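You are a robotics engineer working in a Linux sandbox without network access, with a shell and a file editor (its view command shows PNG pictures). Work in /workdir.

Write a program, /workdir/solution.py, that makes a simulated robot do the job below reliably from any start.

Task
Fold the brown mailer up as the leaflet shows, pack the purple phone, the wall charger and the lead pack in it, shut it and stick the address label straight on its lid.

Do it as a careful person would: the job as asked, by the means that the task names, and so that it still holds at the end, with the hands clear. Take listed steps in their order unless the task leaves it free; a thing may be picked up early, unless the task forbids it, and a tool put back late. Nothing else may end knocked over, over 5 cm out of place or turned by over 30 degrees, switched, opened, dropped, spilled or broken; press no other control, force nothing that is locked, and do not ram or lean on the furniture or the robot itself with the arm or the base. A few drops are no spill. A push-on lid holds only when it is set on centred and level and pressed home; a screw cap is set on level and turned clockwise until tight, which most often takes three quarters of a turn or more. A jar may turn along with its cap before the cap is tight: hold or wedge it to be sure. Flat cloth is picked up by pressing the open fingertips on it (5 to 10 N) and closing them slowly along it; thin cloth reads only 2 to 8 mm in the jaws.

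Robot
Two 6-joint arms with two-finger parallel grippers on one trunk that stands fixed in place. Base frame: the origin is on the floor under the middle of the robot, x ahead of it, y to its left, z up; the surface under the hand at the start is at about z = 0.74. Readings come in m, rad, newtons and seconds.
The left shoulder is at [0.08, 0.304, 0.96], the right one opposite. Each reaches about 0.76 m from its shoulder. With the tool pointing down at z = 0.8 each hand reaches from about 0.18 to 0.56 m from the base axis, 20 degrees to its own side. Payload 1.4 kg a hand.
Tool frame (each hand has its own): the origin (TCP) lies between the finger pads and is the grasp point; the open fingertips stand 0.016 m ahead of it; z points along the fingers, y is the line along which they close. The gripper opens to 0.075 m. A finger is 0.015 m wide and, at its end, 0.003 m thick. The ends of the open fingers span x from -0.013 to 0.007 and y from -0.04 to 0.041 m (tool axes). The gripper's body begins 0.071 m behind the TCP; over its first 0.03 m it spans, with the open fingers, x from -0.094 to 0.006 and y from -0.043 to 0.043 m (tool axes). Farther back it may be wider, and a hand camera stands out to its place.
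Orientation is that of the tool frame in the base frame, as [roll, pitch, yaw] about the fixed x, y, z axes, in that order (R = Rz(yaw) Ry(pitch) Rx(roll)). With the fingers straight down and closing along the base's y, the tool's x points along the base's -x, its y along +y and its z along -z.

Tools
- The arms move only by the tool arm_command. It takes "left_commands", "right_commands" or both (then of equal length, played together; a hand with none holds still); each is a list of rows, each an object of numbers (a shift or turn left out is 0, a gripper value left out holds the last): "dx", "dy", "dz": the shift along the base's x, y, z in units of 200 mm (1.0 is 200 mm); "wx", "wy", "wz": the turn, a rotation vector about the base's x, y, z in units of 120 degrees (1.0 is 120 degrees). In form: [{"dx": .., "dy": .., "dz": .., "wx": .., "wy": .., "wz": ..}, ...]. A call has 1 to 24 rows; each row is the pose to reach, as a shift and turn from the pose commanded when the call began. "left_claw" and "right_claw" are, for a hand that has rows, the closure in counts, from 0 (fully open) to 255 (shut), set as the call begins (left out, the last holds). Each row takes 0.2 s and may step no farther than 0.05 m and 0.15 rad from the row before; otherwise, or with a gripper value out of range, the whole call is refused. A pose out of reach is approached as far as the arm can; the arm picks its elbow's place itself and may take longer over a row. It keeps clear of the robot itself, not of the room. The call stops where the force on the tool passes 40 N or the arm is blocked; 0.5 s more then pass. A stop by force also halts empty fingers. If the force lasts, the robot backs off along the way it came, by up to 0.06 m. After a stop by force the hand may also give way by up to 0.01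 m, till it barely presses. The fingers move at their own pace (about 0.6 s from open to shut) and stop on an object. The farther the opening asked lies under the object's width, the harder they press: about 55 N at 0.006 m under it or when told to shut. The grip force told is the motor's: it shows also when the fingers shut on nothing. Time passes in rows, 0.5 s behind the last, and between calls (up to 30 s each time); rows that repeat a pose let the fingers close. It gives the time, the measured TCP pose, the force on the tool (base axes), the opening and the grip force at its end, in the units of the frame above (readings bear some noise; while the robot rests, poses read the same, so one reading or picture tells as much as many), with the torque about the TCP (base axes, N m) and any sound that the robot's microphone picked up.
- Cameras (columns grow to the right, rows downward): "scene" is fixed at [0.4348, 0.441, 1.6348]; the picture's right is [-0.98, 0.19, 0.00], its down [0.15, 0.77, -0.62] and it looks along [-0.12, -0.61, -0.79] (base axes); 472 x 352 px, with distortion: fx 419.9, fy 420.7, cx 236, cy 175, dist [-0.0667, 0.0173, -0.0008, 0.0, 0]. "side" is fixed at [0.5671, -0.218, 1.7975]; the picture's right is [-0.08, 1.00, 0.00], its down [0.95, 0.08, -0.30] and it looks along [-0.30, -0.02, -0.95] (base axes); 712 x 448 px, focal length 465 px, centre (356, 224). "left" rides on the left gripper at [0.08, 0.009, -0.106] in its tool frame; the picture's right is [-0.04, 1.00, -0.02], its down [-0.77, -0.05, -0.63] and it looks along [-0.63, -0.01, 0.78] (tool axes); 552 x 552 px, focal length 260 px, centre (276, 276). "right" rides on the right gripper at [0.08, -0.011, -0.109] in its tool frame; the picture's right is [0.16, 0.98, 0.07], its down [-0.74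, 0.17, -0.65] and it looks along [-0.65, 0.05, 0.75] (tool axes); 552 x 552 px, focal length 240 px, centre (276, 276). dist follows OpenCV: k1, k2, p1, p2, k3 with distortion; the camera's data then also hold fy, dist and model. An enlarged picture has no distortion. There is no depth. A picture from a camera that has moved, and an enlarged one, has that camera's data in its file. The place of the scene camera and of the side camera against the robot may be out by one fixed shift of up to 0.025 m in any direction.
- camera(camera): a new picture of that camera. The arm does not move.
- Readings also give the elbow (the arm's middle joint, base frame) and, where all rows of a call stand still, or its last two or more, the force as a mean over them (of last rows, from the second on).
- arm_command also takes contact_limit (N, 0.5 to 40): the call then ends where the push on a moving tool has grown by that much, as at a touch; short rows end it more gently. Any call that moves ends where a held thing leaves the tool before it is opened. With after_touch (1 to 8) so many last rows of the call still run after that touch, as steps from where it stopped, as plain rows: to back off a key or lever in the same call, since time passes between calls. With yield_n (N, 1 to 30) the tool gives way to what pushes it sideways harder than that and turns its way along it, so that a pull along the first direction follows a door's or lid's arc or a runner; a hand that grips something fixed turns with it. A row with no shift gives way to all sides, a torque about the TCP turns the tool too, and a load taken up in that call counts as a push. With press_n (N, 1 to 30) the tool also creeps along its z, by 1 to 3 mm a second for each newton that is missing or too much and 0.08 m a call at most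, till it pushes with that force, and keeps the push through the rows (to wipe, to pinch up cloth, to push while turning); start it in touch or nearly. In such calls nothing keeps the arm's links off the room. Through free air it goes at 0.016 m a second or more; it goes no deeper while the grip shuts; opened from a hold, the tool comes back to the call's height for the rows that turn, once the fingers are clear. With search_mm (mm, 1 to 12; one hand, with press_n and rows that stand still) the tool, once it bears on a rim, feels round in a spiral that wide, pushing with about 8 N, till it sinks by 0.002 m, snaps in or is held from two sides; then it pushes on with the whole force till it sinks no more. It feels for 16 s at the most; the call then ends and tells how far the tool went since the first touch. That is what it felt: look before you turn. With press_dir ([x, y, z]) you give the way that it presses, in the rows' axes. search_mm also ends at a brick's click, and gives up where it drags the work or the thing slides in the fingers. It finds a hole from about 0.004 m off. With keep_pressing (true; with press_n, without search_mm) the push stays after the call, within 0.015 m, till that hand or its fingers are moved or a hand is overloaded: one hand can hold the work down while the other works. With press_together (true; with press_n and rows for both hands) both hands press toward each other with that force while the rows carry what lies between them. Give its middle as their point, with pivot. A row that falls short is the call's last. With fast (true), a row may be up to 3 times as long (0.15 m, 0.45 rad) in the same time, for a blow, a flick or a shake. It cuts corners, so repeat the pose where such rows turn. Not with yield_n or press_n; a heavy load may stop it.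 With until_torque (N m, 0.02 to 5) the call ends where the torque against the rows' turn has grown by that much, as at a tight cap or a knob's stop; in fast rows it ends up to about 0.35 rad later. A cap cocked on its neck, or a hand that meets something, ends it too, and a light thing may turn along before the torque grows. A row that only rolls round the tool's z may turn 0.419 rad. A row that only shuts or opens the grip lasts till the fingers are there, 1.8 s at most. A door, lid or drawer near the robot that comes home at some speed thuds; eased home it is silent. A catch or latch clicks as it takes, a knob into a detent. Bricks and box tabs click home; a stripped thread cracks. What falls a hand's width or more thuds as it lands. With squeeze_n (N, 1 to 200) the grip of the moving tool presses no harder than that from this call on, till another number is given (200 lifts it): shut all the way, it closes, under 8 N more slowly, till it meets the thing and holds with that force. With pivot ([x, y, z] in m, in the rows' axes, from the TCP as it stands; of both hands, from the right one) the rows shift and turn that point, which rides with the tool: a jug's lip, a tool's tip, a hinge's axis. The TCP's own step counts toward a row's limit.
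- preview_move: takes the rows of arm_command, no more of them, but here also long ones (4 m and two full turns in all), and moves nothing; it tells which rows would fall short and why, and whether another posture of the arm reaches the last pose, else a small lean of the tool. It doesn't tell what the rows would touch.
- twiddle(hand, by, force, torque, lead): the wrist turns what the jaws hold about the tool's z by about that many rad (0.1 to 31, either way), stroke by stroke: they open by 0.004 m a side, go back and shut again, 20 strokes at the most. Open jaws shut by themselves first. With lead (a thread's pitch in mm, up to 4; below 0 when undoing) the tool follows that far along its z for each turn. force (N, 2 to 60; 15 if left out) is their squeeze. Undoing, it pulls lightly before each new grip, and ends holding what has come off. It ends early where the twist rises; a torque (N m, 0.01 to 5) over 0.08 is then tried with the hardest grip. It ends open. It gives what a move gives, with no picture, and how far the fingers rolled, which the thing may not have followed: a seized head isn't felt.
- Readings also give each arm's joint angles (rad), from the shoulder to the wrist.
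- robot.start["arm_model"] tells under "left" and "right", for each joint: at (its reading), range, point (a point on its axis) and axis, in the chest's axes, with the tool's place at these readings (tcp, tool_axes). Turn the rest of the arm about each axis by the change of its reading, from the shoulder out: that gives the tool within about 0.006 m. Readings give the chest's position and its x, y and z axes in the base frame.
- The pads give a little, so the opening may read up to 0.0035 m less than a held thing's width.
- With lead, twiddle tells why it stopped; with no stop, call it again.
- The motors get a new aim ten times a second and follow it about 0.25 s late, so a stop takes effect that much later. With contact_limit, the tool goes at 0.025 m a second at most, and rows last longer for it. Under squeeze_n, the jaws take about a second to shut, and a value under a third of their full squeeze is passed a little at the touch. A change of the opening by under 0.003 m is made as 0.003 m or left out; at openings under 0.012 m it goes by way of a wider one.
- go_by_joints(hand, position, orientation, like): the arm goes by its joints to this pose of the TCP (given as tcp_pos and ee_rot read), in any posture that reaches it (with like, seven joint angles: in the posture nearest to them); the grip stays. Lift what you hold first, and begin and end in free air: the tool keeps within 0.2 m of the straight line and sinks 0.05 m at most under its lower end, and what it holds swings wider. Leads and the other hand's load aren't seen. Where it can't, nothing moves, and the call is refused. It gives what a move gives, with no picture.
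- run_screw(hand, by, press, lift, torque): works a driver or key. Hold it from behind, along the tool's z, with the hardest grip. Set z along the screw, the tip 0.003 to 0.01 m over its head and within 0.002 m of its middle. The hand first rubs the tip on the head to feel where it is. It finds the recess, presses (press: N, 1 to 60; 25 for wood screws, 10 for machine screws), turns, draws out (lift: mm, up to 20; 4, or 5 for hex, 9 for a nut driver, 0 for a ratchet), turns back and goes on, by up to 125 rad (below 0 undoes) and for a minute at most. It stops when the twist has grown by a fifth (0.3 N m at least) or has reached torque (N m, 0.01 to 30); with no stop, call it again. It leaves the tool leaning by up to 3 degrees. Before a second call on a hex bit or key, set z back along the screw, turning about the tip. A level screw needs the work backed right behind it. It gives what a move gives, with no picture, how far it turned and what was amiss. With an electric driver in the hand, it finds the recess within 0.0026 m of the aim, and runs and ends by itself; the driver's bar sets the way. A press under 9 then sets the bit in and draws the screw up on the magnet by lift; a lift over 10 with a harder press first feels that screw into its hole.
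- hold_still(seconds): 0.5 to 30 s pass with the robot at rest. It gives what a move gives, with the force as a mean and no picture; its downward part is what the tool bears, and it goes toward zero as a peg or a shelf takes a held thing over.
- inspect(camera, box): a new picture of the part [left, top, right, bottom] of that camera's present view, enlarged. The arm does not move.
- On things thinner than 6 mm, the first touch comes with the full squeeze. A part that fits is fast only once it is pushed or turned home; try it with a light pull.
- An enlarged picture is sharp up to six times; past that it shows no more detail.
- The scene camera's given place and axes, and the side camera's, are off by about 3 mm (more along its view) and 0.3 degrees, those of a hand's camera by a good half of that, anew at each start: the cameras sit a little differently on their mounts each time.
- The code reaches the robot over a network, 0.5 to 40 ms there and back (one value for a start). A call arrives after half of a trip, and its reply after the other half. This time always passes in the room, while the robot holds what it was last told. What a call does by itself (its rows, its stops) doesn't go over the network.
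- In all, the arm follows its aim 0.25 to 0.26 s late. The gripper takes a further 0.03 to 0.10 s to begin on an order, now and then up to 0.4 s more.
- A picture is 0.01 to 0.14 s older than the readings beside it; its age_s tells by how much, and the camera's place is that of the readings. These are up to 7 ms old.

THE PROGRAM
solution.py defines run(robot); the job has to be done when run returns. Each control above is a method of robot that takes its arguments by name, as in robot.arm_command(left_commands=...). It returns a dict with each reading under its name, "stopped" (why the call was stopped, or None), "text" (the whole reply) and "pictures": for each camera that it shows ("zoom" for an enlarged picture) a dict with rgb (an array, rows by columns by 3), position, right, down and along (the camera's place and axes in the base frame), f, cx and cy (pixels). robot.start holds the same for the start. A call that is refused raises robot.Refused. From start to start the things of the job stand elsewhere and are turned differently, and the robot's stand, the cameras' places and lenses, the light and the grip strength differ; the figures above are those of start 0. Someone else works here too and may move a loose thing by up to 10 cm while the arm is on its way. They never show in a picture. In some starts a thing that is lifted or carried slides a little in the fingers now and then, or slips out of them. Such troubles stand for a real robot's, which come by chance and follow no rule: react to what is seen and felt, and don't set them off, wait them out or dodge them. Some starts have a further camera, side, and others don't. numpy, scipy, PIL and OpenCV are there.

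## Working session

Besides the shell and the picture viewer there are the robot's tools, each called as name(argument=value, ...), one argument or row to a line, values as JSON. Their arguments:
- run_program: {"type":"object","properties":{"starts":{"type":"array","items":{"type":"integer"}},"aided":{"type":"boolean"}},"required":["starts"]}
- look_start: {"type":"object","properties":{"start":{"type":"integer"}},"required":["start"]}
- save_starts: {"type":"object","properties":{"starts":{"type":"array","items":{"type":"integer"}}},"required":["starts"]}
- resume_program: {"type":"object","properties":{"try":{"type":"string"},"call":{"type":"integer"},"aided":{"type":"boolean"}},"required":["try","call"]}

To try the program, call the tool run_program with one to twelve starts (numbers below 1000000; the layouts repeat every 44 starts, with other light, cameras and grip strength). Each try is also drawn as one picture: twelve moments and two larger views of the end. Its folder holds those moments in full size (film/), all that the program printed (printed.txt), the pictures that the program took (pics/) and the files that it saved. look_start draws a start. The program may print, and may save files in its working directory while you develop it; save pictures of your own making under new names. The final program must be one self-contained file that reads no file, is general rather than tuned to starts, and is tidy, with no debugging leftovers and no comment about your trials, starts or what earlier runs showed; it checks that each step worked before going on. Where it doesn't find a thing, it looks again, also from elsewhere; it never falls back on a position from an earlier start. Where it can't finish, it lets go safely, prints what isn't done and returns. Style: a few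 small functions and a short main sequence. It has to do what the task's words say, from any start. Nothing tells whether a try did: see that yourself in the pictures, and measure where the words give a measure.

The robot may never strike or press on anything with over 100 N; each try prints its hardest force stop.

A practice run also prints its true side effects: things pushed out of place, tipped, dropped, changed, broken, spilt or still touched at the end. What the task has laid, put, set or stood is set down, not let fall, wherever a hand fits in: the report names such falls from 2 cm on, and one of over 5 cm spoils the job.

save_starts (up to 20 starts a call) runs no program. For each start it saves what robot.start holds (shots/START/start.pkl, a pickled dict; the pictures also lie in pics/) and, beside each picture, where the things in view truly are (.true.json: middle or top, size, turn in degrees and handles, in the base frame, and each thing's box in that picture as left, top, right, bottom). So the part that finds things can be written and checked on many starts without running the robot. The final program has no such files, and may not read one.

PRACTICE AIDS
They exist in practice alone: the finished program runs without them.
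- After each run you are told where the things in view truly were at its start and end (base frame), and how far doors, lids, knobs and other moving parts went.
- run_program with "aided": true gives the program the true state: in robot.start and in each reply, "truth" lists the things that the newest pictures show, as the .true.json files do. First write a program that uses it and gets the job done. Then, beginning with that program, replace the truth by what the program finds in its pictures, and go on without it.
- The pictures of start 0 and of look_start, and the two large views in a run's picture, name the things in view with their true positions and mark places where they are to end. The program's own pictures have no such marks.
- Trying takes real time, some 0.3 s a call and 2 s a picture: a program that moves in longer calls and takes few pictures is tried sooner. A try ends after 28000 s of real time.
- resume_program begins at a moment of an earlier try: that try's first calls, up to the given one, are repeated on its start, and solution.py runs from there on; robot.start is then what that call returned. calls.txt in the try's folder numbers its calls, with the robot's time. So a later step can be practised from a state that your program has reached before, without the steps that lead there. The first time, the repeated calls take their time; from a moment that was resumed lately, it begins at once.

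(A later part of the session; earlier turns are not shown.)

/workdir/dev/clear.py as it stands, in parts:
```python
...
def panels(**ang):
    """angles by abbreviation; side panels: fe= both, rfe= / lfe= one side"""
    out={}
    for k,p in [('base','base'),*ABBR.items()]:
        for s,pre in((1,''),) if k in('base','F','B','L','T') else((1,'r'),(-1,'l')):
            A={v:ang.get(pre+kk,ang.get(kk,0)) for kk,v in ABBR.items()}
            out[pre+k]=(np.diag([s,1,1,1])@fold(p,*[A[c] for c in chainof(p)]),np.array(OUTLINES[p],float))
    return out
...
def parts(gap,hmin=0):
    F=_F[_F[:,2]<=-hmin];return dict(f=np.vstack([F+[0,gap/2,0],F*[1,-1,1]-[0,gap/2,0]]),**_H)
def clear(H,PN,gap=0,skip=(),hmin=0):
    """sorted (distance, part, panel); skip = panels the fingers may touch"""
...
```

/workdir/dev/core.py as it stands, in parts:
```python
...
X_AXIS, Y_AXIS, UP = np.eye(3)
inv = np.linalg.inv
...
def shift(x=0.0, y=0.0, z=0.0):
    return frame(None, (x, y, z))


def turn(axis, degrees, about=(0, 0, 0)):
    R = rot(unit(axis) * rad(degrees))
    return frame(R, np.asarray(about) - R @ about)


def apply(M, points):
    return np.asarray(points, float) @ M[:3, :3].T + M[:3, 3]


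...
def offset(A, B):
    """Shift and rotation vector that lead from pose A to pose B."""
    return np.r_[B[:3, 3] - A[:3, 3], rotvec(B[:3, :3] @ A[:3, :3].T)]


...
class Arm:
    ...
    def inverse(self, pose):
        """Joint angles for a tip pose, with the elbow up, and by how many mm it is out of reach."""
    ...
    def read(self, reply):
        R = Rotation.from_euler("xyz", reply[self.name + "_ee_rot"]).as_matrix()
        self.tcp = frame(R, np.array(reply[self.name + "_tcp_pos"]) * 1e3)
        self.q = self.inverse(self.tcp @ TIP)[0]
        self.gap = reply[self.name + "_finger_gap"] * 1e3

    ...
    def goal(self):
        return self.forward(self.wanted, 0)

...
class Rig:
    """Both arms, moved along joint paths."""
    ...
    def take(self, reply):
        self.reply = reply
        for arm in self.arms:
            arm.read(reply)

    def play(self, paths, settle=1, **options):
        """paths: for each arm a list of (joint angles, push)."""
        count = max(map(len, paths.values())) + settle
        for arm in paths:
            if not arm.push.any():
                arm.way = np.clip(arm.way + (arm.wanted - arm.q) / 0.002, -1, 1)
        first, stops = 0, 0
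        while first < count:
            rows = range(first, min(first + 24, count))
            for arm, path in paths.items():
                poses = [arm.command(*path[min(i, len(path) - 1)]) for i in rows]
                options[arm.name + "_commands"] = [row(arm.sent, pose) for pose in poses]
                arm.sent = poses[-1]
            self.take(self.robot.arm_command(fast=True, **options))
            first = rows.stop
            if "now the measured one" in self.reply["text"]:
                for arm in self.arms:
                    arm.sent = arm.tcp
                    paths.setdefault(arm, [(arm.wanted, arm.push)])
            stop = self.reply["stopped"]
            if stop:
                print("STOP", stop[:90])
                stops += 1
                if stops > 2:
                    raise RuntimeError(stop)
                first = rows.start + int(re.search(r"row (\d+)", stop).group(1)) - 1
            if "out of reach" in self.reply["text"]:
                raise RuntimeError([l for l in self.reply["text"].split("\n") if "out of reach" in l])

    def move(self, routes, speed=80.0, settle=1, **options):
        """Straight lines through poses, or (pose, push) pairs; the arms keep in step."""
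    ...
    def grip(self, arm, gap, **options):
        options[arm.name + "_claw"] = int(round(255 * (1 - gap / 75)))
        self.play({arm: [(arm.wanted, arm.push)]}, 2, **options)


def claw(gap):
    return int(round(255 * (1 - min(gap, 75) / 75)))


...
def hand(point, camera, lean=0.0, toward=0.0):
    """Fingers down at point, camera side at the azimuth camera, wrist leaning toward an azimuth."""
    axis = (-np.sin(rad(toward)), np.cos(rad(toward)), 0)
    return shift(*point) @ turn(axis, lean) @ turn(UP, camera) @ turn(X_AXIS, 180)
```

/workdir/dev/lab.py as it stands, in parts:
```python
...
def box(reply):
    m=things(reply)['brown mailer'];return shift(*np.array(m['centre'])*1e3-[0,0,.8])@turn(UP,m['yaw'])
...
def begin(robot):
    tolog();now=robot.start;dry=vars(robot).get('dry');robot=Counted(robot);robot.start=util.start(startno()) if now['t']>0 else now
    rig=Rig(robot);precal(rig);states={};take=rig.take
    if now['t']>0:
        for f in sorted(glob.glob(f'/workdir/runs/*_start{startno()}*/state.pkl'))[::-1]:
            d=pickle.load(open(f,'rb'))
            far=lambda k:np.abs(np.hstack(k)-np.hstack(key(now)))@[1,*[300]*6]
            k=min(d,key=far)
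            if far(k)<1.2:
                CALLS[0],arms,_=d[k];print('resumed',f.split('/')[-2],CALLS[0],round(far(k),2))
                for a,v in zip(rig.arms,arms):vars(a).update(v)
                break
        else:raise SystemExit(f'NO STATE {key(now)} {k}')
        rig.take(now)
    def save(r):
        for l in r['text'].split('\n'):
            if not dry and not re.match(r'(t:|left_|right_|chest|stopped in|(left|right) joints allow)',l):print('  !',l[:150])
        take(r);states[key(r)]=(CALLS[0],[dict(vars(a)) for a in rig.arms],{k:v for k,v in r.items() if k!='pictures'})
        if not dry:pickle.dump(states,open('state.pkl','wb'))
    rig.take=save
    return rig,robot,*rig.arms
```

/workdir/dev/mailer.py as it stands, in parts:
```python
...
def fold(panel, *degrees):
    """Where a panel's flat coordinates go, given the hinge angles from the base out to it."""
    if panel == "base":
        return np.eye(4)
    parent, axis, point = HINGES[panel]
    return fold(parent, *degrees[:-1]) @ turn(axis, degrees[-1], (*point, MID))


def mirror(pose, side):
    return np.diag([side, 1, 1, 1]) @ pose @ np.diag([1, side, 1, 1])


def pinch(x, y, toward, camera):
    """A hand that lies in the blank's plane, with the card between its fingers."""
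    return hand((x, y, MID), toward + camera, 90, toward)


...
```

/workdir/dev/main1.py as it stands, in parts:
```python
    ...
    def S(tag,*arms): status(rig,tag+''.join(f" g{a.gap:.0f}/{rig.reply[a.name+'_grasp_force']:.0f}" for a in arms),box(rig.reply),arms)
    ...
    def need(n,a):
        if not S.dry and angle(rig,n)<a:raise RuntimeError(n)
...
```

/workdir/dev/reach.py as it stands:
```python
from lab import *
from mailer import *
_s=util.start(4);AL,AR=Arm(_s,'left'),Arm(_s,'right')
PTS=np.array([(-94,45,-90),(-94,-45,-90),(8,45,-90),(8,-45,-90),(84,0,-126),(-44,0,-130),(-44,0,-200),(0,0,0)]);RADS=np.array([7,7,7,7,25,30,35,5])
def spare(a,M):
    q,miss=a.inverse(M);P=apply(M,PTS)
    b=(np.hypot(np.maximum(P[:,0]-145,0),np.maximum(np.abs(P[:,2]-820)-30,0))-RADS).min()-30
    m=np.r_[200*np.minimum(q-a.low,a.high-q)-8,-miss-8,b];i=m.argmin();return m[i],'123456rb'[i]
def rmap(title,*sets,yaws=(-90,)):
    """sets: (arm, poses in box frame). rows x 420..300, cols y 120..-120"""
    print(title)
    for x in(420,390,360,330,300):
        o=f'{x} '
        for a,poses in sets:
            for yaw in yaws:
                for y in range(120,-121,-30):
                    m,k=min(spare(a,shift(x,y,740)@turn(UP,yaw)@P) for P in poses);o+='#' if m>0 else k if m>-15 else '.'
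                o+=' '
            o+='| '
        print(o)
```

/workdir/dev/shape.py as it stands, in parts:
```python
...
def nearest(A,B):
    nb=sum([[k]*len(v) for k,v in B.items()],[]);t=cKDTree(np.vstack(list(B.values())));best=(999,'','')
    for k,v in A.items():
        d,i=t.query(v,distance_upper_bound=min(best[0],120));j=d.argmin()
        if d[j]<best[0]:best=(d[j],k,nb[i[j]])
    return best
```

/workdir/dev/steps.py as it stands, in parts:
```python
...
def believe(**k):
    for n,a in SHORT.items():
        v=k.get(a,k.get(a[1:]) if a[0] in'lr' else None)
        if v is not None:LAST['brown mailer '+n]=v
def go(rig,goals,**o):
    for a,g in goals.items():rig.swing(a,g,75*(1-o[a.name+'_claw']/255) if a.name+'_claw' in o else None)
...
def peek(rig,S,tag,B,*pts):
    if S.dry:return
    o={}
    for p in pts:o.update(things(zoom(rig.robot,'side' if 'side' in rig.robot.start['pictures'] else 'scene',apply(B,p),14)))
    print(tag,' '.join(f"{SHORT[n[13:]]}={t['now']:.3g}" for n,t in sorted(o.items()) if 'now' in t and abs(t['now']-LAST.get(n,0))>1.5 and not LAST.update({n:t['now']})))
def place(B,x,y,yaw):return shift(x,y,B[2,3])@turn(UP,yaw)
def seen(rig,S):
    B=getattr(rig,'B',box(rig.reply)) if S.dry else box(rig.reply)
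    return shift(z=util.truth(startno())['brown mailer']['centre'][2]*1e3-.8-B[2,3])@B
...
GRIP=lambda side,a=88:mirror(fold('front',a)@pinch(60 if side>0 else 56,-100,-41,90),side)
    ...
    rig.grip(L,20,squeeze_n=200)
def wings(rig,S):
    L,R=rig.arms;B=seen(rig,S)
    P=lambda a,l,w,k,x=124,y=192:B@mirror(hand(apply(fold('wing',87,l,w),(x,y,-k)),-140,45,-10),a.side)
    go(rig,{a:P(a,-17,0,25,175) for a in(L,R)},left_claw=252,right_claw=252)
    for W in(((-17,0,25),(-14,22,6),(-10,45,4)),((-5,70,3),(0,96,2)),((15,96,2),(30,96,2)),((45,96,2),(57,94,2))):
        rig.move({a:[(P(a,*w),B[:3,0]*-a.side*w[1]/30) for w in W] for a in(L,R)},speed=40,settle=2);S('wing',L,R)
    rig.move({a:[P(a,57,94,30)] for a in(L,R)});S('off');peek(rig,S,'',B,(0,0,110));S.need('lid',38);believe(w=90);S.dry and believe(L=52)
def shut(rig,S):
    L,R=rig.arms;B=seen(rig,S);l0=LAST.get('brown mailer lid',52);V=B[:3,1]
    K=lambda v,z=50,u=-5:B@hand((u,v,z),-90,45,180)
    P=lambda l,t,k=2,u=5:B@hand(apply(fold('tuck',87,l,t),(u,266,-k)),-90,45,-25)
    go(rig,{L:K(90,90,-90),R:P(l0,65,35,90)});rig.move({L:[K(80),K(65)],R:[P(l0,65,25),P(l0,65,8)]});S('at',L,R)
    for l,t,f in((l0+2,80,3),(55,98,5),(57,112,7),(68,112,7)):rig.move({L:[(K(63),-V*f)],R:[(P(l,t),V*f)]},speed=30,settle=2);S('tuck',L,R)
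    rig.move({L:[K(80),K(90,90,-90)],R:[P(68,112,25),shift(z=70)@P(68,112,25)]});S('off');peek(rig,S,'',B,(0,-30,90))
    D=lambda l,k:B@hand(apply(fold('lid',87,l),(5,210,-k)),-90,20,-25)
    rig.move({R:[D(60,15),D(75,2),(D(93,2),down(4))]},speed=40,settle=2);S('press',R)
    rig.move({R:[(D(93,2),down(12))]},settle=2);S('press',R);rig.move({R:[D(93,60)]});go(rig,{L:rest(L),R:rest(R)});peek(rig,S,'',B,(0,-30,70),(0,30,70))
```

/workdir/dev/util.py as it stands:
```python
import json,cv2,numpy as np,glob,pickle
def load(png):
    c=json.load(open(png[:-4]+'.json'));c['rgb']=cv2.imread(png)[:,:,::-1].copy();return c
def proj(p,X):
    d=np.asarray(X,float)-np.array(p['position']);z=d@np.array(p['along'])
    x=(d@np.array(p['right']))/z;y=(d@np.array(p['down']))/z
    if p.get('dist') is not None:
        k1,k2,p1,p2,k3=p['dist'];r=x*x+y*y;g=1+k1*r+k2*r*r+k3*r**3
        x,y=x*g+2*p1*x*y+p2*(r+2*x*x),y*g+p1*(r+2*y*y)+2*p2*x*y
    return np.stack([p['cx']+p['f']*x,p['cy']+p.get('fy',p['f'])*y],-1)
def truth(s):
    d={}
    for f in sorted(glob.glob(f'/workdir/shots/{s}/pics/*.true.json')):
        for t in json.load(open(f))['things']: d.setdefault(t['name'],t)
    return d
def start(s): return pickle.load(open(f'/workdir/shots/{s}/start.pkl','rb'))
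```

```bash
cd /workdir; ./py <<'E'
import re
s=open('dev/core.py').read()
s=s.replace('''    def play(self, paths''','''    def restate(self, arm):
        """Sends the commanded pose outright, as rows only count from the last one."""
        angles = Rotation.from_matrix(arm.sent[:3, :3]).as_euler("xyz")
        self.take(self.robot.go_by_joints(hand=arm.name, position=list(arm.sent[:3, 3] / 1e3), orientation=list(angles),
                                          like=list(np.insert(arm.aim, 2, 0))))

    def play(self, paths''')
open('dev/core.py','w').write(s)
s=open('dev/steps.py').read()
i=s.index('def wings(');j=s.index('def shut(')
s=s[:i]+'''def sync(rig,S):
    if S.dry:return
    for a in rig.arms:
        print(a.name,rig.reply['t'],np.degrees(a.q-a.aim));rig.restate(a);print(rig.reply['t'],np.degrees(a.q-a.aim))
        for d in(20,-20):rig.move({a:[shift(z=d)@a.goal]});print(np.degrees(a.q-a.wanted))
def crease(rig,S):
    L,R=rig.arms;believe(F=87,B=87,L=-20,T=62,o=90,t=90,i=90,fe=90,be=90);B=seen(rig,S)
    P=lambda a,l,w,t:B@mirror(fold('wing',88,l,w)@pinch(116,186,t[a is R],-90),a.side)
    go(rig,{a:P(a,-19,-4,(20,20))@shift(z=-50) for a in(L,R)},left_claw=claw(55),right_claw=claw(55))
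    rig.move({a:[P(a,-19,-4,(20,20))] for a in(L,R)});rig.play({a:[(a.wanted,a.push)] for a in(L,R)},2,left_claw=255,right_claw=255);S('pinch',L,R)
    rig.move({a:[P(a,-17,30,(15,25)),P(a,-15,65,(10,30)),P(a,-14,95,(2,32))] for a in(L,R)},settle=15);S('twist',L,R)
    rig.move({a:[P(a,-17,52,(10,30))] for a in(L,R)});rig.play({a:[(a.wanted,a.push)] for a in(L,R)},2,left_claw=claw(30),right_claw=claw(30))
    rig.move({a:[a.goal@shift(z=-50)] for a in(L,R)});S('off');peek(rig,S,'',B,(0,60,130));S.dry and believe(w=52)
def wings(rig,S):
    L,R=rig.arms;B=seen(rig,S)
    P=lambda a,l,w,k,x=120,y=188:B@mirror(hand(apply(fold('wing',88,l,w),(x,y,-k)),-140,45,-10),a.side)
    go(rig,{a:shift(y=-30*a.side)@P(a,-17,50,15) for a in(L,R)},left_claw=252,right_claw=252)
    for W in(((-17,50,10),(-15,70,3),(-10,97,2)),((10,97,2),(30,97,2)),((45,96,2),(57,94,2))):
        rig.move({a:[(P(a,*w),B[:3,0]*-a.side*(w[1]-50)/12) for w in W] for a in(L,R)},speed=40,settle=2);S('wing',L,R)
    rig.move({a:[P(a,57,94,30)] for a in(L,R)});S('off');peek(rig,S,'',B,(0,0,110));S.need('lid',38);believe(w=90);S.dry and believe(L=52)
'''+s[j:]
open('dev/steps.py','w').write(s)
E
./steps sync,crease,wings,shut 059_start4:181
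```

```text
start 4 t 474.6
  REACH left (11, 172, 14) -144 [ -11.   75.   31.  129.   30. -129.]
  TIGHT left (11, 172, 14) -36 [  43. -102.]
  REACH left (11, 173) -139 [ -10.   75.   31.  128.   29. -127.]
  REACH left (11, 174) -44 [  -7.   61.   57.  101.   23. -110.]
  TIGHT left (11, 193, 14) 0 [ -7. 168.]
  TIGHT right (11, 193, 14) 0 [ -4. 168.]
```

```bash
cd /workdir; ./py <<E
from clear import *
B=shift(380,87,740)@turn(UP,-95)
P=lambda s,l,w,t:mirror(fold('wing',88,l,w)@pinch(116,186,t,-90),s)
for w in(-4,15,30,50,65,80,95):print(w,[(t,)+tuple((lambda m:(round(m[0]),m[1]))(spare(AL,B@P(-1,-18,w,t)))) for t in(-20,-10,0,10,20,35,50,65)])
E
```

```text
-4 [(-20, -355, '4'), (-10, -321, '4'), (0, -240, '4'), (10, -171, '4'), (20, -126, '4'), (35, -90, '4'), (50, -72, '4'), (65, -63, '4')]
15 [(-20, -259, '4'), (-10, -259, '4'), (0, 3, '5'), (10, 37, '5'), (20, 70, '5'), (35, 59, '4'), (50, 31, '4'), (65, -3, '4')]
30 [(-20, -148, '4'), (-10, -7, '4'), (0, 45, '5'), (10, 66, '5'), (20, 93, '5'), (35, 116, 'r'), (50, 74, 'r'), (65, 34, '4')]
50 [(-20, -103, '4'), (-10, 5, '4'), (0, 81, '3'), (10, 111, '3'), (20, 139, 'b'), (35, 158, 'b'), (50, 110, 'r'), (65, 55, 'r')]
65 [(-20, -101, '4'), (-10, 4, '4'), (0, 57, '3'), (10, 87, '3'), (20, 114, 'b'), (35, 136, 'b'), (50, 125, 'r'), (65, 64, 'r')]
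80 [(-20, -93, '4'), (-10, 14, '4'), (0, 52, '3'), (10, 83, '3'), (20, 99, 'b'), (35, 122, 'b'), (50, 128, 'r'), (65, 66, 'r')]
95 [(-20, -71, '4'), (-10, 36, '4'), (0, 69, '3'), (10, 87, 'b'), (20, 93, 'b'), (35, 117, 'b'), (50, 119, 'r'), (65, 61, 'r')]
```

```bash
cd /workdir; sed -i 's/P(a,-19,-4,(20,20))/P(a,-29,22,(22,22))/g; s/P(a,-17,30,(15,25))/P(a,-20,40,(15,25))/' dev/steps.py; ./steps sync,crease,wings,shut 059_start4:181
```

```text
start 4 t 466.2
  TIGHT left (11, 193, 14) 0 [ -7. 168.]
  TIGHT right (11, 193, 14) 0 [ -4. 168.]
```

resume_program(
  try="059_start4",
  call=181,
  aided=true,
)

```text
start 4: the program ran to its end; ended at 439 s after 24 calls; force stops 0; side effects: none; picture: runs/060_start4/film.png
truly, at the start (base frame, m): brown mailer middle [0.408, -0.012, 0.743], turned -110.0 degrees; purple phone middle [0.622, 0.203, 0.75], turned -127.0 degrees; brown mailer inside top [0.412, -0.013, 0.744], turned -110.0 degrees; wall charger middle [0.33, 0.228, 0.75], turned -94.0 degrees; lead pack middle [0.555, 0.292, 0.75], turned -172.0 degrees; address label middle [0.488, -0.35, 0.817], turned -110.0 degrees; blue phone plug middle [0.396, -0.473, 0.746], turned -95.0 degrees; blue usb plug middle [0.391, -0.528, 0.747], turned -95.0 degrees; blue lead middle [0.286, -0.491, 0.744]; black banana plug middle [0.388, -0.586, 0.748], turned -95.0 degrees; black lead middle [0.275, -0.604, 0.744]; black banana plug middle [0.383, -0.642, 0.748], turned -95.0 degrees; label feeder middle [0.526, -0.364, 0.78], turned -110.0 degrees; red banana plug middle [0.378, -0.701, 0.748], turned -95.0 degrees; brown mailer right inner wall middle [0.344, -0.189, 0.743], turned to 0.0 degrees (shut 90.0, open 0.0); brown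 mailer right wall top middle [0.355, -0.158, 0.743], turned to 0.0 degrees (shut 90.0, open 0.0)
truly, at the end (base frame, m): brown mailer middle [0.297, 0.11, 0.743], turned -96.0 degrees; purple phone middle [0.328, 0.114, 0.752], turned 173.0 degrees; brown mailer inside top [0.301, 0.11, 0.744], turned -96.0 degrees; wall charger middle [0.333, 0.113, 0.783], turned 84.0 degrees; lead pack middle [0.328, 0.111, 0.767], turned 84.0 degrees; address label middle [0.488, -0.35, 0.817], turned -110.0 degrees; brown mailer right lid wing middle [0.32, 0.008, 0.86], turned to 45.8 degrees (shut 90.0, open 0.0); brown mailer left lid wing middle [0.339, 0.202, 0.86], turned to 56.6 degrees (shut 90.0, open 0.0); brown mailer right wall top middle [0.287, 0.022, 0.805], turned to 87.9 degrees (shut 90.0, open 0.0); brown mailer right back ear middle [0.317, 0.019, 0.772], turned to 89.5 degrees (shut 90.0, open 0.0); brown mailer left back ear middle [0.337, 0.195, 0.772], turned to 89.5 degrees (shut 90.0, open 0.0); brown mailer left wall top middle [0.307, 0.199, 0.805], turned to 88.7 degrees (shut 90.0, open 0.0); brown mailer right outer wall middle [0.287, 0.02, 0.774], turned to 89.6 degrees (shut 90.0, open 0.0); brown mailer right inner wall middle [0.287, 0.025, 0.775], turned to 92.4 degrees (shut 90.0, open 0.0); brown mailer left outer wall middle [0.307, 0.201, 0.774], turned to 89.6 degrees (shut 90.0, open 0.0); brown mailer left inner wall middle [0.306, 0.196, 0.775], turned to 90.7 degrees (shut 90.0, open 0.0)
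truly, parts that move: brown mailer right inner wall turns from 90 (shut) to 0 (open) degrees: 0 at the start, 0 to 92.4 on the way, 92.4 at the end; brown mailer right wall top turns from 90 (shut) to 0 (open) degrees: 0 at the start, 0 to 87.9 on the way, 87.9 at the end; brown mailer left front ear turns from 90 (shut) to 0 (open) degrees: 89.5 at the start, 89.5 to 89.5 on the way, 89.5 at the end; brown mailer left wall top turns from 90 (shut) to 0 (open) degrees: 88.6 at the start, 88.6 to 89.1 on the way, 88.7 at the end; brown mailer right lid wing turns from 90 (shut) to 0 (open) degrees: -1.3 at the start, -1.3 to 83.1 on the way, 45.8 at the end; brown mailer left inner wall turns from 90 (shut) to 0 (open) degrees: 90.7 at the start, 90.7 to 90.7 on the way, 90.7 at the end; brown mailer left outer wall turns from 90 (shut) to 0 (open) degrees: 89.5 at the start, 89.5 to 89.6 on the way, 89.6 at the end; brown mailer tuck flap turns from 90 (shut) to 0 (open) degrees: 117.1 at the start, 53.2 to 117.1 on the way, 66.4 at the end
```

```bash
cd /workdir; ./last
```

```text
## /workdir/runs/060_start4
resumed 059_start4 181 0.15
left 391.9 [-0.3 -1.  -0.6  0.6  0.6 -1. ]
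392.6 [-0.3 -1.  -0.5  0.4  0.6 -0.6]
[-0.   0.1 -0.4 -0.  -0.1  0.1]
[-0.   0.7 -0.9  0.9  0.  -0. ]
right 394.9 [ 0.3  0.8 -0.7  1.2 -0.5 -0.5]
395.7 [ 0.3  0.8 -0.7  0.7 -0.4 -0.3]
[ 0.2  0.2 -0.4 -0.   0.   0.1]
[-0.2 -0.1 -0.1  0.1 -0.  -0.1]
#191 pinch g1/58 g1/58: [377, 84, 744] -96 lw=22.4 L=-30.4 ri=92.4 rw=21.2 rt=87.9 T=66.6 |l [-114.2 82.2 127.7] f[-0.6 -0.4 -0.3] |r [107.2 85.8 127.9] f[-0.2 -0.1 -0.5]
#193 twist g1/58 g1/58: [361, 103, 760] -101 t12 lw=105 L=-2.4 rw=83.1 |l [-80.6 59.9 123.7] f[1.6 -1.2 -0. ] |r [78.8 58.6 128.5] f[-0.6 5.2 -6. ]
#196 off: [377, 99, 743] -99 lw=56.6 L=-8.5 rw=36.1
 
#201 wing g0/44 g0/43: [356, 102, 743] -98 lw=58.4 L=5.5 rw=46.1 |l [-68.7 54.4 144.8] f[-0.5 0.1 0.3] |r [67.5 52.5 149.3] f[3. -0.3 1.8]
#202 wing g0/45 g0/43: [329, 106, 743] -97 L=18.1 |l [-67.2 41.9 116.2] f[0.3 -0.8 -1.3] |r [70.2 40.6 123. ] f[-0.1 -0.1 -1. ]
#203 wing g0/44 g0/43: [298, 110, 743] -96 lw=56.6 L=7.6 |l [-70.1 60.1 80.4] f[0.1 -0.6 -0.5] |r [72.4 59.3 88.6] f[0.1 -0.2 -0.9]
#204 off: [297, 110, 743] -96 
 
ERR lid
```

```bash
cd /workdir
cat >> dev/clear.py <<E
def both(HL,HR,box=(385,0,-90),gap=2):
    B=shift(box[0],box[1],740)@turn(UP,box[2]);q={a:a.inverse(B@H)[0] for a,H in((AL,HL),(AR,HR))}
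    N={a:{k:v[::3] for k,v in shape.parts(a,q[a],gap).items()} for a in q}
    d=shape.nearest(*N.values())
    e=min(shape.nearest({k:N[a][k] for k in('j4','j5','fore')},N[b]) for a,b in((AL,AR),(AR,AL)))
    return round(d[0]),round(e[0]),[(round(m),k) for m,k in(spare(AL,B@HL),spare(AR,B@HR))]
E
./py <<E
from clear import *
from steps import GRIP
P=lambda s,l,w,t:mirror(fold('wing',88,l,w)@pinch(118,184,t,-90),s)
for box in((385,0,-90),(385,0,-70),(380,87,-95)):
 for l,w,t in((-17,115,20),(-17,130,20),(-17,145,20),(-17,130,30),(-17,145,30),(-30,145,25)):
  print(box,l,w,t,both(GRIP(-1),P(1,l,w,t),box),clear(P(1,l,w,t),panels(F=88,B=88,L=l,rw=w,T=66,o=90,t=90,i=90,fe=90,be=90),2,skip=('rw',))[:2])
E
```

```text
(385, 0, -90) -17 115 20 (34, 57, [(99, 'b'), (100, 'b')]) [(1, 'f', 'T'), (19, 'rail', 'T')]
(385, 0, -90) -17 130 20 (1, 19, [(99, 'b'), (41, 'r')]) [(-1, 'f', 'T'), (2, 'rail', 'T')]
(385, 0, -90) -17 145 20 (1, 8, [(99, 'b'), (-85, '4')]) [(-1, 'f', 'T'), (-1, 'rail', 'T')]
(385, 0, -90) -17 130 30 (1, 55, [(99, 'b'), (32, 'r')]) [(-1, 'f', 'T'), (0, 'rail', 'T')]
(385, 0, -90) -17 145 30 (1, 44, [(99, 'b'), (-69, '4')]) [(-1, 'f', 'T'), (-1, 'motor', 'T')]
(385, 0, -90) -30 145 25 (2, 56, [(99, 'b'), (-78, '4')]) [(-1, 'f', 'T'), (-1, 'motor', 'T')]
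(385, 0, -70) -17 115 20 (34, 76, [(60, 'b'), (107, 'b')]) [(1, 'f', 'T'), (19, 'rail', 'T')]
(385, 0, -70) -17 130 20 (1, 33, [(60, 'b'), (92, 'r')]) [(-1, 'f', 'T'), (2, 'rail', 'T')]
(385, 0, -70) -17 145 20 (1, 15, [(60, 'b'), (17, 'r')]) [(-1, 'f', 'T'), (-1, 'rail', 'T')]
(385, 0, -70) -17 130 30 (1, 67, [(60, 'b'), (65, 'r')]) [(-1, 'f', 'T'), (0, 'rail', 'T')]
(385, 0, -70) -17 145 30 (1, 50, [(60, 'b'), (4, 'r')]) [(-1, 'f', 'T'), (-1, 'motor', 'T')]
(385, 0, -70) -30 145 25 (1, 50, [(60, 'b'), (-39, 'r')]) [(-1, 'f', 'T'), (-1, 'motor', 'T')]
(380, 87, -95) -17 115 20 (34, 50, [(105, 'b'), (28, 'r')]) [(1, 'f', 'T'), (19, 'rail', 'T')]
(380, 87, -95) -17 130 20 (26, 26, [(105, 'b'), (-61, '4')]) [(-1, 'f', 'T'), (2, 'rail', 'T')]
(380, 87, -95) -17 145 20 (18, 18, [(105, 'b'), (-113, '4')]) [(-1, 'f', 'T'), (-1, 'rail', 'T')]
(380, 87, -95) -17 130 30 (18, 56, [(105, 'b'), (-49, '4')]) [(-1, 'f', 'T'), (0, 'rail', 'T')]
(380, 87, -95) -17 145 30 (34, 36, [(105, 'b'), (-98, 'r')]) [(-1, 'f', 'T'), (-1, 'motor', 'T')]
(380, 87, -95) -30 145 25 (44, 44, [(105, 'b'), (-128, 'r')]) [(-1, 'f', 'T'), (-1, 'motor', 'T')]
```

```bash
cd /workdir; ./py <<E
from clear import *
from steps import GRIP
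P=lambda s,l,w,t:mirror(fold('wing',88,l,w)@pinch(120,184,t,-90),s)
for box in((385,0,-90),(385,50,-90),(385,-50,-90)):
 for l,w,t in((-10,20,40),(-10,125,40),(-10,140,40),(-10,20,50),(-10,125,50),(-10,140,50)):
  print(box,l,w,t,both(GRIP(-1),P(1,l,w,t),box),clear(P(1,l,w,t),panels(F=88,B=88,L=l,rw=w,T=0,o=90,t=90,i=90,fe=90,be=90),2,skip=('rw',))[:1])
Q=lambda l,k,t:fold('tuck',87,l,k)@pinch(45,262,t,-90)
for t in(20,30,40,50):
  for l,k in((-17,20),(-5,20),(-20,70),(-25,125)):print(t,l,k,[both(GRIP(-1),Q(l,k,t),(385,y,-90))[2][1] for y in(-50,0,50)],both(GRIP(-1),Q(l,k,t))[:2],clear(Q(l,k,t),panels(F=88,B=88,L=l,w=72,T=k,o=90,t=90,i=90,fe=90,be=90),2,skip=('T',))[:1])
E
```

```text
(385, 0, -90) -10 20 40 (999, 999, [(99, 'b'), (137, 'r')]) [(33, 'f', 'L')]
(385, 0, -90) -10 125 40 (6, 72, [(99, 'b'), (65, 'r')]) [(17, 'f', 'T')]
(385, 0, -90) -10 140 40 (1, 50, [(99, 'b'), (-7, '4')]) [(5, 'rail', 'T')]
(385, 0, -90) -10 20 50 (999, 999, [(99, 'b'), (106, 'r')]) [(26, 'f', 'T')]
(385, 0, -90) -10 125 50 (26, 81, [(99, 'b'), (52, 'r')]) [(3, 'f', 'T')]
(385, 0, -90) -10 140 50 (1, 40, [(99, 'b'), (-3, '4')]) [(0, 'f', 'T')]
(385, 50, -90) -10 20 40 (999, 999, [(99, 'b'), (132, 'r')]) [(33, 'f', 'L')]
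(385, 50, -90) -10 125 40 (6, 68, [(99, 'b'), (26, 'r')]) [(17, 'f', 'T')]
(385, 50, -90) -10 140 40 (1, 49, [(99, 'b'), (-47, '4')]) [(5, 'rail', 'T')]
(385, 50, -90) -10 20 50 (999, 999, [(99, 'b'), (97, 'r')]) [(26, 'f', 'T')]
(385, 50, -90) -10 125 50 (26, 87, [(99, 'b'), (17, 'r')]) [(3, 'f', 'T')]
(385, 50, -90) -10 140 50 (2, 60, [(99, 'b'), (-39, '4')]) [(0, 'f', 'T')]
(385, -50, -90) -10 20 40 (999, 999, [(99, 'b'), (134, 'r')]) [(33, 'f', 'L')]
(385, -50, -90) -10 125 40 (6, 80, [(99, 'b'), (101, 'r')]) [(17, 'f', 'T')]
(385, -50, -90) -10 140 40 (1, 49, [(99, 'b'), (38, '4')]) [(5, 'rail', 'T')]
(385, -50, -90) -10 20 50 (999, 999, [(99, 'b'), (109, 'r')]) [(26, 'f', 'T')]
(385, -50, -90) -10 125 50 (26, 75, [(99, 'b'), (84, 'r')]) [(3, 'f', 'T')]
(385, -50, -90) -10 140 50 (1, 37, [(99, 'b'), (37, '4')]) [(0, 'f', 'T')]
20 -17 20 [(58, '5'), (68, '5'), (81, '5')] (999, 999) [(30, 'f', 'L')]
20 -5 20 [(64, '5'), (80, '5'), (98, '5')] (999, 999) [(30, 'f', 'L')]
20 -20 70 [(79, '5'), (105, '5'), (129, '5')] (999, 999) [(26, 'f', 'rw')]
20 -25 125 [(-75, '4'), (-62, '4'), (-46, '4')] (999, 999) [(-1, 'f', 'rw')]
30 -17 20 [(75, 'r'), (77, 'r'), (72, 'r')] (999, 999) [(30, 'f', 'L')]
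30 -5 20 [(103, '5'), (117, '5'), (131, 'r')] (999, 999) [(30, 'f', 'L')]
30 -20 70 [(125, '5'), (137, '3'), (153, '3')] (999, 999) [(28, 'f', 'L')]
30 -25 125 [(-95, '4'), (-79, '4'), (-59, '4')] (103, 999) [(-1, 'f', 'rw')]
40 -17 20 [(59, 'r'), (56, 'r'), (46, 'r')] (999, 999) [(31, 'f', 'L')]
40 -5 20 [(126, 'r'), (120, 'r'), (108, 'r')] (999, 999) [(30, 'f', 'L')]
40 -20 70 [(128, '3'), (141, '3'), (160, '3')] (999, 999) [(29, 'f', 'L')]
40 -25 125 [(-109, '4'), (-89, '4'), (-66, '4')] (84, 999) [(0, 'f', 'rw')]
50 -17 20 [(44, 'r'), (35, 'r'), (21, 'r')] (999, 999) [(31, 'f', 'L')]
50 -5 20 [(111, 'r'), (100, 'r'), (83, 'r')] (999, 999) [(31, 'f', 'L')]
50 -20 70 [(133, '3'), (150, '3'), (174, '3')] (108, 999) [(29, 'f', 'L')]
50 -25 125 [(-115, '4'), (-92, '4'), (-67, '4')] (64, 999) [(9, 'f', 'rw')]
```

```bash
cd /workdir; ./py <<'E'
s=open('dev/steps.py').read()
i=s.index('def sync(');j=s.index('def shut(')
s=s[:i]+'''def sync(rig,S):
    if S.dry:return
    a=rig.left;rig.restate(rig.right);a.sent=shift(z=-8)@a.sent;z=a.tcp[2,3];rig.restate(a);print(a.tcp[2,3]-z)
    for d in(20,-20):rig.move({a:[shift(z=d)@a.goal]});print(np.degrees(a.q-a.wanted),offset(a.pose,a.goal)[:3])
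def crease(rig,S):
    L,R=rig.arms;believe(F=87,B=87,L=-20,T=62,o=90,t=90,i=90,fe=90,be=90);B=seen(rig,S)
    P=lambda a,l,w,t=22:B@mirror(fold('wing',88,l,w)@pinch(118,184,t,-90),a.side)
    Q=lambda l,k,t=45:B@fold('tuck',88,l,k)@pinch(45,262,t,-90)
    go(rig,{a:P(a,-29,22)@shift(z=-50) for a in(L,R)},left_claw=claw(55),right_claw=claw(55))
    rig.move({a:[P(a,-29,22)] for a in(L,R)});rig.play({a:[(a.wanted,a.push)] for a in(L,R)},2,left_claw=255,right_claw=255);S('pinch',L,R)
    B=place(B,385,0,-90);rig.move({a:[P(a,-20,22)] for a in(L,R)});S('moved',L,R);rig.B=B
    rig.move({R:[P(R,-20,w) for w in(50,85,122)]},settle=18);S('twist',L,R)
    rig.move({R:[P(R,-20,w) for w in(95,70)]});rig.grip(R,30);rig.move({R:[R.goal@shift(z=-50)]});believe(rw=70)
    go(rig,{R:Q(-20,50)@shift(z=-50)},right_claw=claw(55));rig.move({R:[Q(-20,50)]});rig.grip(R,0);S('pinch',L,R)
    rig.move({R:[Q(-20,20)],L:[P(L,-20,w) for w in(50,85,128)]},settle=18);S('twist',L,R)
    rig.move({L:[P(L,-20,w) for w in(95,66)]})
    rig.move({L:[P(L,l,66) for l in(-20,-25,-33)],R:[Q(-20,50),Q(-25,85),Q(-33,122)]},settle=18);S('tuck',L,R)
    rig.move({L:[P(L,l,70) for l in(-25,-15)],R:[Q(-25,95),Q(-15,70)]})
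    rig.play({a:[(a.wanted,a.push)] for a in(L,R)},2,left_claw=claw(30),right_claw=claw(30))
    rig.move({a:[a.goal@shift(z=-50)] for a in(L,R)});S('off');peek(rig,S,'',B,(0,60,130));S.dry and believe(w=70)
def wings(rig,S):
    L,R=rig.arms;B=seen(rig,S)
    P=lambda a,l,w,k,x=120,y=188:B@mirror(hand(apply(fold('wing',88,l,w),(x,y,-k)),-140,45,-10),a.side)
    go(rig,{a:shift(y=-30*a.side)@P(a,-14,68,15) for a in(L,R)},left_claw=252,right_claw=252)
    for W in(((-14,68,10),(-14,80,3),(-10,97,2)),((10,97,2),(30,97,2)),((45,96,2),(57,94,2))):
        rig.move({a:[(P(a,*w),B[:3,0]*-a.side*(w[1]-68)/10) for w in W] for a in(L,R)},speed=40,settle=2);S('wing',L,R)
    rig.move({a:[P(a,57,94,30)] for a in(L,R)});S('off');peek(rig,S,'',B,(0,0,110));S.need('lid',38);believe(w=90);S.dry and believe(L=52)
'''+s[j:]
open('dev/steps.py','w').write(s)
E
./steps sync,crease,wings,shut 059_start4:181
```

```text
start 4 t 495.6
  ARMS (11, 178) 11 ('j5', 'rail')
  HANDS (11, 178) 5 ('j5', 'rail')
  ARMS (11, 179) 23 ('j5', 'rail')
  REACH right (11, 180) -21 [ 31.  41. 146. -94.  75. -90.]
  TIGHT left (11, 200, 14) 1 [ -7. 168.]
  TIGHT right (11, 200, 14) 0 [ -4. 168.]
```

```bash
cd /workdir; sed -n '178,180p' dev/steps.py | cut -c1-90; ./py <<E
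from clear import *
P=lambda s,l,w,t:mirror(fold('wing',88,l,w)@pinch(118,184,t,-90),s)
Q=lambda l,k,t:fold('tuck',87,l,k)@pinch(45,262,t,-90)
for tl in(22,35,45):
 for tr in(30,45):
  print(tl,tr,both(P(-1,-20,128,tl),Q(-20,20,tr)),both(P(-1,-33,66,tl),Q(-33,122,tr)),both(P(-1,-42,66,tl),Q(-42,120,tr)))
E
```

```text
    rig.move({R:[Q(-20,20)],L:[P(L,-20,w) for w in(50,85,128)]},settle=18);S('twist',L,R)
    rig.move({L:[P(L,-20,w) for w in(95,66)]})
    rig.move({L:[P(L,l,66) for l in(-20,-25,-33)],R:[Q(-20,50),Q(-25,85),Q(-33,122)]},sett
22 30 (16, 16, [(40, 'r'), (62, 'r')]) (999, 999, [(142, 'b'), (-24, '4')]) (999, 999, [(118, 'r'), (34, '4')])
22 45 (10, 10, [(40, 'r'), (29, 'r')]) (999, 999, [(142, 'b'), (-27, '4')]) (999, 999, [(118, 'r'), (42, '4')])
35 30 (2, 2, [(23, 'r'), (62, 'r')]) (999, 999, [(104, 'r'), (-24, '4')]) (999, 999, [(61, 'r'), (34, '4')])
35 45 (1, 1, [(23, 'r'), (29, 'r')]) (999, 999, [(104, 'r'), (-27, '4')]) (999, 999, [(61, 'r'), (42, '4')])
45 30 (2, 2, [(10, '4'), (62, 'r')]) (999, 999, [(61, 'r'), (-24, '4')]) (999, 999, [(18, 'r'), (34, '4')])
45 45 (1, 1, [(10, '4'), (29, 'r')]) (999, 999, [(61, 'r'), (-27, '4')]) (999, 999, [(18, 'r'), (42, '4')])
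```

```bash
cd /workdir; ./py <<'E'
s=open('dev/steps.py').read()
i=s.index('    rig.move({R:[P(R,-20,w) for w in(50,85,122)]');j=s.index('def shut(')
s=s[:i]+'''    rig.move({a:[P(a,-20,w) for w in(45,65,89)] for a in(L,R)},settle=12);S('twist',L,R)
    rig.move({a:[P(a,-18,w) for w in(70,50)] for a in(L,R)})
    rig.play({a:[(a.wanted,a.push)] for a in(L,R)},2,left_claw=claw(30),right_claw=claw(30))
    rig.move({a:[a.goal@shift(z=-40)] for a in(L,R)});S('off');peek(rig,S,'',B,(0,60,130));S.dry and believe(w=50)
def wings(rig,S):
    L,R=rig.arms;B=seen(rig,S)
    def P(a,l,u,n,splay,up):
        return B@mirror(shift(*apply(fold('lid',88,l),(u,186,n)))@turn(X_AXIS,-up)@turn(UP,splay)@hand((0,0,0),-90,90,-90),a.side)
    rig.move({a:[P(a,-15,165,55,25,38),P(a,-15,150,20,14,38)] for a in(L,R)},left_claw=252,right_claw=252);S('at',L,R)
    for W in(((-15,120,20,14,38),(-14,100,30,14,38),(-10,81,35,14,38)),((10,81,37,18,50),(30,81,38,22,60)),((45,82,38,26,60),(57,83,38,30,60))):
        rig.move({a:[(P(a,*w),B[:3,0]*-a.side*(120-w[1])/10) for w in W] for a in(L,R)},speed=40,settle=2);S('wing',L,R)
    rig.move({a:[P(a,57,125,30,30,60)] for a in(L,R)});S('off');peek(rig,S,'',B,(0,0,110));S.need('lid',38);believe(w=90);S.dry and believe(L=52)
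'''+s[j:]
open('dev/steps.py','w').write(s)
E
./steps sync,crease,wings,shut 059_start4:181; ./py <<E
from clear import *
def P(l,u,n,splay,up):return shift(*apply(fold('lid',88,l),(u,186,n)))@turn(X_AXIS,-up)@turn(UP,splay)@hand((0,0,0),-90,90,-90)
for w,a in((48,(-15,150,20,14,38)),(97,(-10,81,35,14,38)),(97,(10,81,37,18,50)),(97,(30,81,38,22,60)),(95,(45,82,38,26,60)),(95,(57,83,38,30,60))):
  print(a,clear(P(*a),panels(F=88,B=88,L=a[0],w=w,T=66,o=90,t=90,i=90,fe=90,be=90),0,skip=('rw',))[:2])
E
```

```text
start 4 t 456.6
  TIGHT left (11, 196, 14) 1 [ -7. 168.]
  TIGHT right (11, 196, 14) 0 [ -4. 168.]
(-15, 150, 20, 14, 38) [(66, 'f', 'L'), (66, 'rail', 'rw')]
(-10, 81, 35, 14, 38) [(16, 'f', 'T'), (30, 'f', 'L')]
(10, 81, 37, 18, 50) [(5, 'f', 'T'), (23, 'f', 'L')]
(30, 81, 38, 22, 60) [(4, 'f', 'L'), (8, 'f', 'T')]
(45, 82, 38, 26, 60) [(4, 'f', 'L'), (14, 'f', 'T')]
(57, 83, 38, 30, 60) [(5, 'f', 'ri'), (5, 'f', 'rt')]
```

resume_program(
  try="059_start4",
  call=181,
  aided=true,
)

```text
start 4: the program ran to its end; ended at 428 s after 20 calls; force stops 0; side effects: none; picture: runs/061_start4/film.png
truly, at the start (base frame, m): brown mailer middle [0.408, -0.012, 0.743], turned -110.0 degrees; purple phone middle [0.622, 0.203, 0.75], turned -127.0 degrees; brown mailer inside top [0.412, -0.013, 0.744], turned -110.0 degrees; wall charger middle [0.33, 0.228, 0.75], turned -94.0 degrees; lead pack middle [0.555, 0.292, 0.75], turned -172.0 degrees; address label middle [0.488, -0.35, 0.817], turned -110.0 degrees; blue phone plug middle [0.396, -0.473, 0.746], turned -95.0 degrees; blue usb plug middle [0.391, -0.528, 0.747], turned -95.0 degrees; blue lead middle [0.286, -0.491, 0.744]; black banana plug middle [0.388, -0.586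, 0.748], turned -95.0 degrees; black lead middle [0.275, -0.604, 0.744]; black banana plug middle [0.383, -0.642, 0.748], turned -95.0 degrees; label feeder middle [0.526, -0.364, 0.78], turned -110.0 degrees; red banana plug middle [0.378, -0.701, 0.748], turned -95.0 degrees; brown mailer right inner wall middle [0.344, -0.189, 0.743], turned to 0.0 degrees (shut 90.0, open 0.0); brown mailer right wall top middle [0.355, -0.158, 0.743], turned to 0.0 degrees (shut 90.0, open 0.0)
truly, at the end (base frame, m): brown mailer middle [0.382, 0.0, 0.743], turned -91.0 degrees; purple phone middle [0.383, 0.001, 0.752], turned -179.0 degrees; brown mailer inside top [0.386, 0.0, 0.744], turned -91.0 degrees; wall charger middle [0.384, -0.001, 0.783], turned 90.0 degrees; lead pack middle [0.382, -0.002, 0.767], turned 90.0 degrees; address label middle [0.488, -0.35, 0.817], turned -110.0 degrees; brown mailer left wall top middle [0.384, 0.089, 0.805], turned to 88.7 degrees (shut 90.0, open 0.0); brown mailer right wall top middle [0.381, -0.089, 0.805], turned to 87.9 degrees (shut 90.0, open 0.0); brown mailer left outer wall middle [0.384, 0.091, 0.774], turned to 89.6 degrees (shut 90.0, open 0.0); brown mailer right outer wall middle [0.381, -0.091, 0.774], turned to 89.6 degrees (shut 90.0, open 0.0); brown mailer left inner wall middle [0.384, 0.086, 0.775], turned to 90.7 degrees (shut 90.0, open 0.0); brown mailer right inner wall middle [0.381, -0.087, 0.775], turned to 92.4 degrees (shut 90.0, open 0.0); brown mailer left lid wing middle [0.438, 0.094, 0.864], turned to 58.0 degrees (shut 90.0, open 0.0); brown mailer right lid wing middle [0.435, -0.096, 0.865], turned to 58.9 degrees (shut 90.0, open 0.0); brown mailer front wall middle [0.326, 0.001, 0.774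], turned to 89.7 degrees (shut 90.0, open 0.0); brown mailer back wall middle [0.439, -0.001, 0.774], turned to 89.5 degrees (shut 90.0, open 0.0)
truly, parts that move: brown mailer right inner wall turns from 90 (shut) to 0 (open) degrees: 0 at the start, 0 to 92.4 on the way, 92.4 at the end; brown mailer right wall top turns from 90 (shut) to 0 (open) degrees: 0 at the start, 0 to 87.9 on the way, 87.9 at the end; brown mailer left lid wing turns from 90 (shut) to 0 (open) degrees: -14.5 at the start, -14.5 to 111.7 on the way, 58 at the end; brown mailer left wall top turns from 90 (shut) to 0 (open) degrees: 88.7 at the start, 88.7 to 88.7 on the way, 88.7 at the end; brown mailer left outer wall turns from 90 (shut) to 0 (open) degrees: 89.6 at the start, 89.6 to 89.6 on the way, 89.6 at the end; brown mailer left inner wall turns from 90 (shut) to 0 (open) degrees: 90.7 at the start, 90.7 to 90.7 on the way, 90.7 at the end; brown mailer lid turns from 90 (shut) to 0 (open) degrees: -16.9 at the start, -30 to -15.4 on the way, -16.7 at the end; brown mailer tuck flap turns from 90 (shut) to 0 (open) degrees: 67.1 at the start, 66.6 to 67.1 on the way, 66.6 at the end
```

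```bash
cd /workdir; ./last
```

```text
## /workdir/runs/061_start4
resumed 060_start4 182 1.12
-3.699999999999932
[-0.  -0.1 -0.1 -0.2 -0.1  0.1] [-1.5 -1.8 -0.6]
[-0.1  0.6 -0.8  0.8 -0.   0. ] [-0.3 -2.1 -0.2]
#190 pinch g1/58 g1/58: [376, 83, 744] -95 lw=21.9 L=-30 ri=92.4 rw=21.6 rt=87.9 T=66.6 |l [-116.3 82.5 126.9] f[-0.3 -0.1 -0.3] |r [111.3 84.7 129. ] f[-0.6 -0. -0.7]
#191 moved g1/58 g1/58: [381, -2, 743] -91 L=-21.5 |l [-117. 70.8 130.8] f[-0.4 0.9 0.4] |r [110.3 75.2 132.5] f[-1.2 0.9 -1.7]
#192 twist g1/58 g1/57: [379, -1, 745] -91 t2 lw=89.3 L=-18.6 rw=88.2 |l [-82.2 51.8 137.6] f[0.4 2.6 -3.2] |r [82.9 59.3 138.1] f[-0.1 -0.2 -0.2]
#195 off: [382, 0, 743] -91 lw=47.8 L=-16.8 rw=47.1
 
#197 at g0/45 g0/45: [382, 0, 743] -91 |l [-149.6 60.6 134.3] f[-0.2 -0.3 0.4] |r [149.3 59.5 133.8] f[0.5 -0.1 0.2]
#198 wing g0/45 g0/44: [382, 0, 743] -91 lw=112 rw=114 |l [-68.5 35.4 140.1] f[1.7 1. -0.6] |r [65.7 34. 141.4] f[-2.1 2.1 -1.6]
#199 wing g0/45 g0/44: [382, 0, 743] -91 lw=58 rw=58.9 |l [-61.6 -6.7 117.6] f[1.3 1.3 -2.5] |r [61.6 -5.2 117.8] f[-1.1 0.8 -1.7]
#200 wing g0/44 g0/44: [382, 0, 743] -91 F=89.7 |l [-66.6 -19.1 84.6] f[1.5 0.9 -2.3] |r [67. -16.1 84. ] f[-1.4 0.6 -2.3]
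#201 off: [382, 0, 743] -91 B=89.5
 
ERR lid
```

```bash
cd /workdir
./py <<'E'
s=open('dev/lab.py').read()
s=s.replace("if far(k)<1.2:","if far(k)<0.5:")
open('dev/lab.py','w').write(s)
s=open('dev/steps.py').read()
i=s.index('def wings(');j=s.index('def shut(')
s=s[:i]+'''def FORK(l,u,n,b,t,g):return fold('lid',88,l)@shift(u,192,n)@turn(Y_AXIS,b)@pinch(0,0,t,-90)@turn(UP,0)@shift(y=g/2*np.sign(-pinch(0,0,t,-90)[2,1]))
def wings(rig,S):
    L,R=rig.arms;believe(F=87,B=87,L=-17,T=66,o=90,t=90,i=90,fe=90,be=90,w=47);B=seen(rig,S)
    P=lambda a,*w:B@mirror(FORK(*w),a.side)
    rig.move({a:[P(a,-17,165,45,-35,22,60),P(a,-17,145,30,-20,22,60)] for a in(L,R)},left_claw=claw(60),right_claw=claw(60));S('at',L,R)
    for g,W in((60,((-17,112,32,-20,22),(-15,95,35,-15,25),(-12,78,35,-5,30))),(42,((0,78,35,5,30),(10,79,35,15,30))),(42,((30,80,35,22,30),)),(42,((45,81,34,28,30),(59,82,33,30,30)))):
        rig.move({a:[(P(a,*w,g),B[:3,0]*-a.side*(112-w[1])/18) for w in W] for a in(L,R)},speed=40,settle=2,left_claw=claw(g),right_claw=claw(g));S('wing',L,R)
    rig.move({a:[P(a,59,130,15,30,30,42)] for a in(L,R)});S('off');peek(rig,S,'',B,(0,0,110));S.need('lid',35);believe(w=90);S.dry and believe(L=52)
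'''+s[j:]
open('dev/steps.py','w').write(s)
E
./steps wings,shut 061_start4:195; ./py <<E
from clear import *
from steps import FORK
for w,a in((48,(-17,145,30,-20,22,60)),(97,(-12,78,35,-5,30,60)),(97,(10,79,35,15,30,42)),(97,(30,80,35,22,30,42)),(95,(59,82,33,30,30,42))):
  print(a,apply(inv(fold('lid',88,a[0]))@FORK(*a),[(0,a[-1]/2,0),(0,-a[-1]/2,0)]).ravel(),clear(FORK(*a),panels(F=88,B=88,L=a[0],w=w,T=66,o=90,t=90,i=90,fe=90,be=90),a[-1],skip=('rw',))[:2])
E
grep -n "^19[3-6] " runs/061_start4/calls.txt
```

```text
start 4 t 466.1
  REACH left (11, 186) -16 [  13.    6.  143.    2.   45. -123.]
  REACH right (11, 186) -11 [  14.    5.  145.    0.   46. -121.]
  TIGHT left (11, 191, 14) 0 [-102.   37.]
  TIGHT right (11, 191, 14) 0 [-102.   34.]
(-17, 145, 30, -20, 22, 60) [144.7 192.   30.8 165.2 192.  -25.6] [(66, 'f', 'L'), (74, 'f', 'T')]
(-12, 78, 35, -5, 30, 60) [ 77.9 192.   35.8  83.2 192.  -24. ] [(10, 'f', 'T'), (24, 'f', 'L')]
(10, 79, 35, 15, 30, 42) [ 79.2 192.   35.8  68.3 192.   -4.8] [(4, 'f', 'L'), (7, 'f', 'T')]
(30, 80, 35, 22, 30, 42) [ 80.3 192.   35.7  64.6 192.   -3.2] [(2, 'f', 'L'), (6, 'f', 'T')]
(59, 82, 33, 30, 30, 42) [ 82.4 192.   33.7  61.4 192.   -2.7] [(1, 'f', 'L'), (6, 'f', 'T')]
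193:193 415.4 s arm_command
194:194 416.8 s arm_command
195:195 416.8 s inspect
196:196 418.9 s arm_command
```

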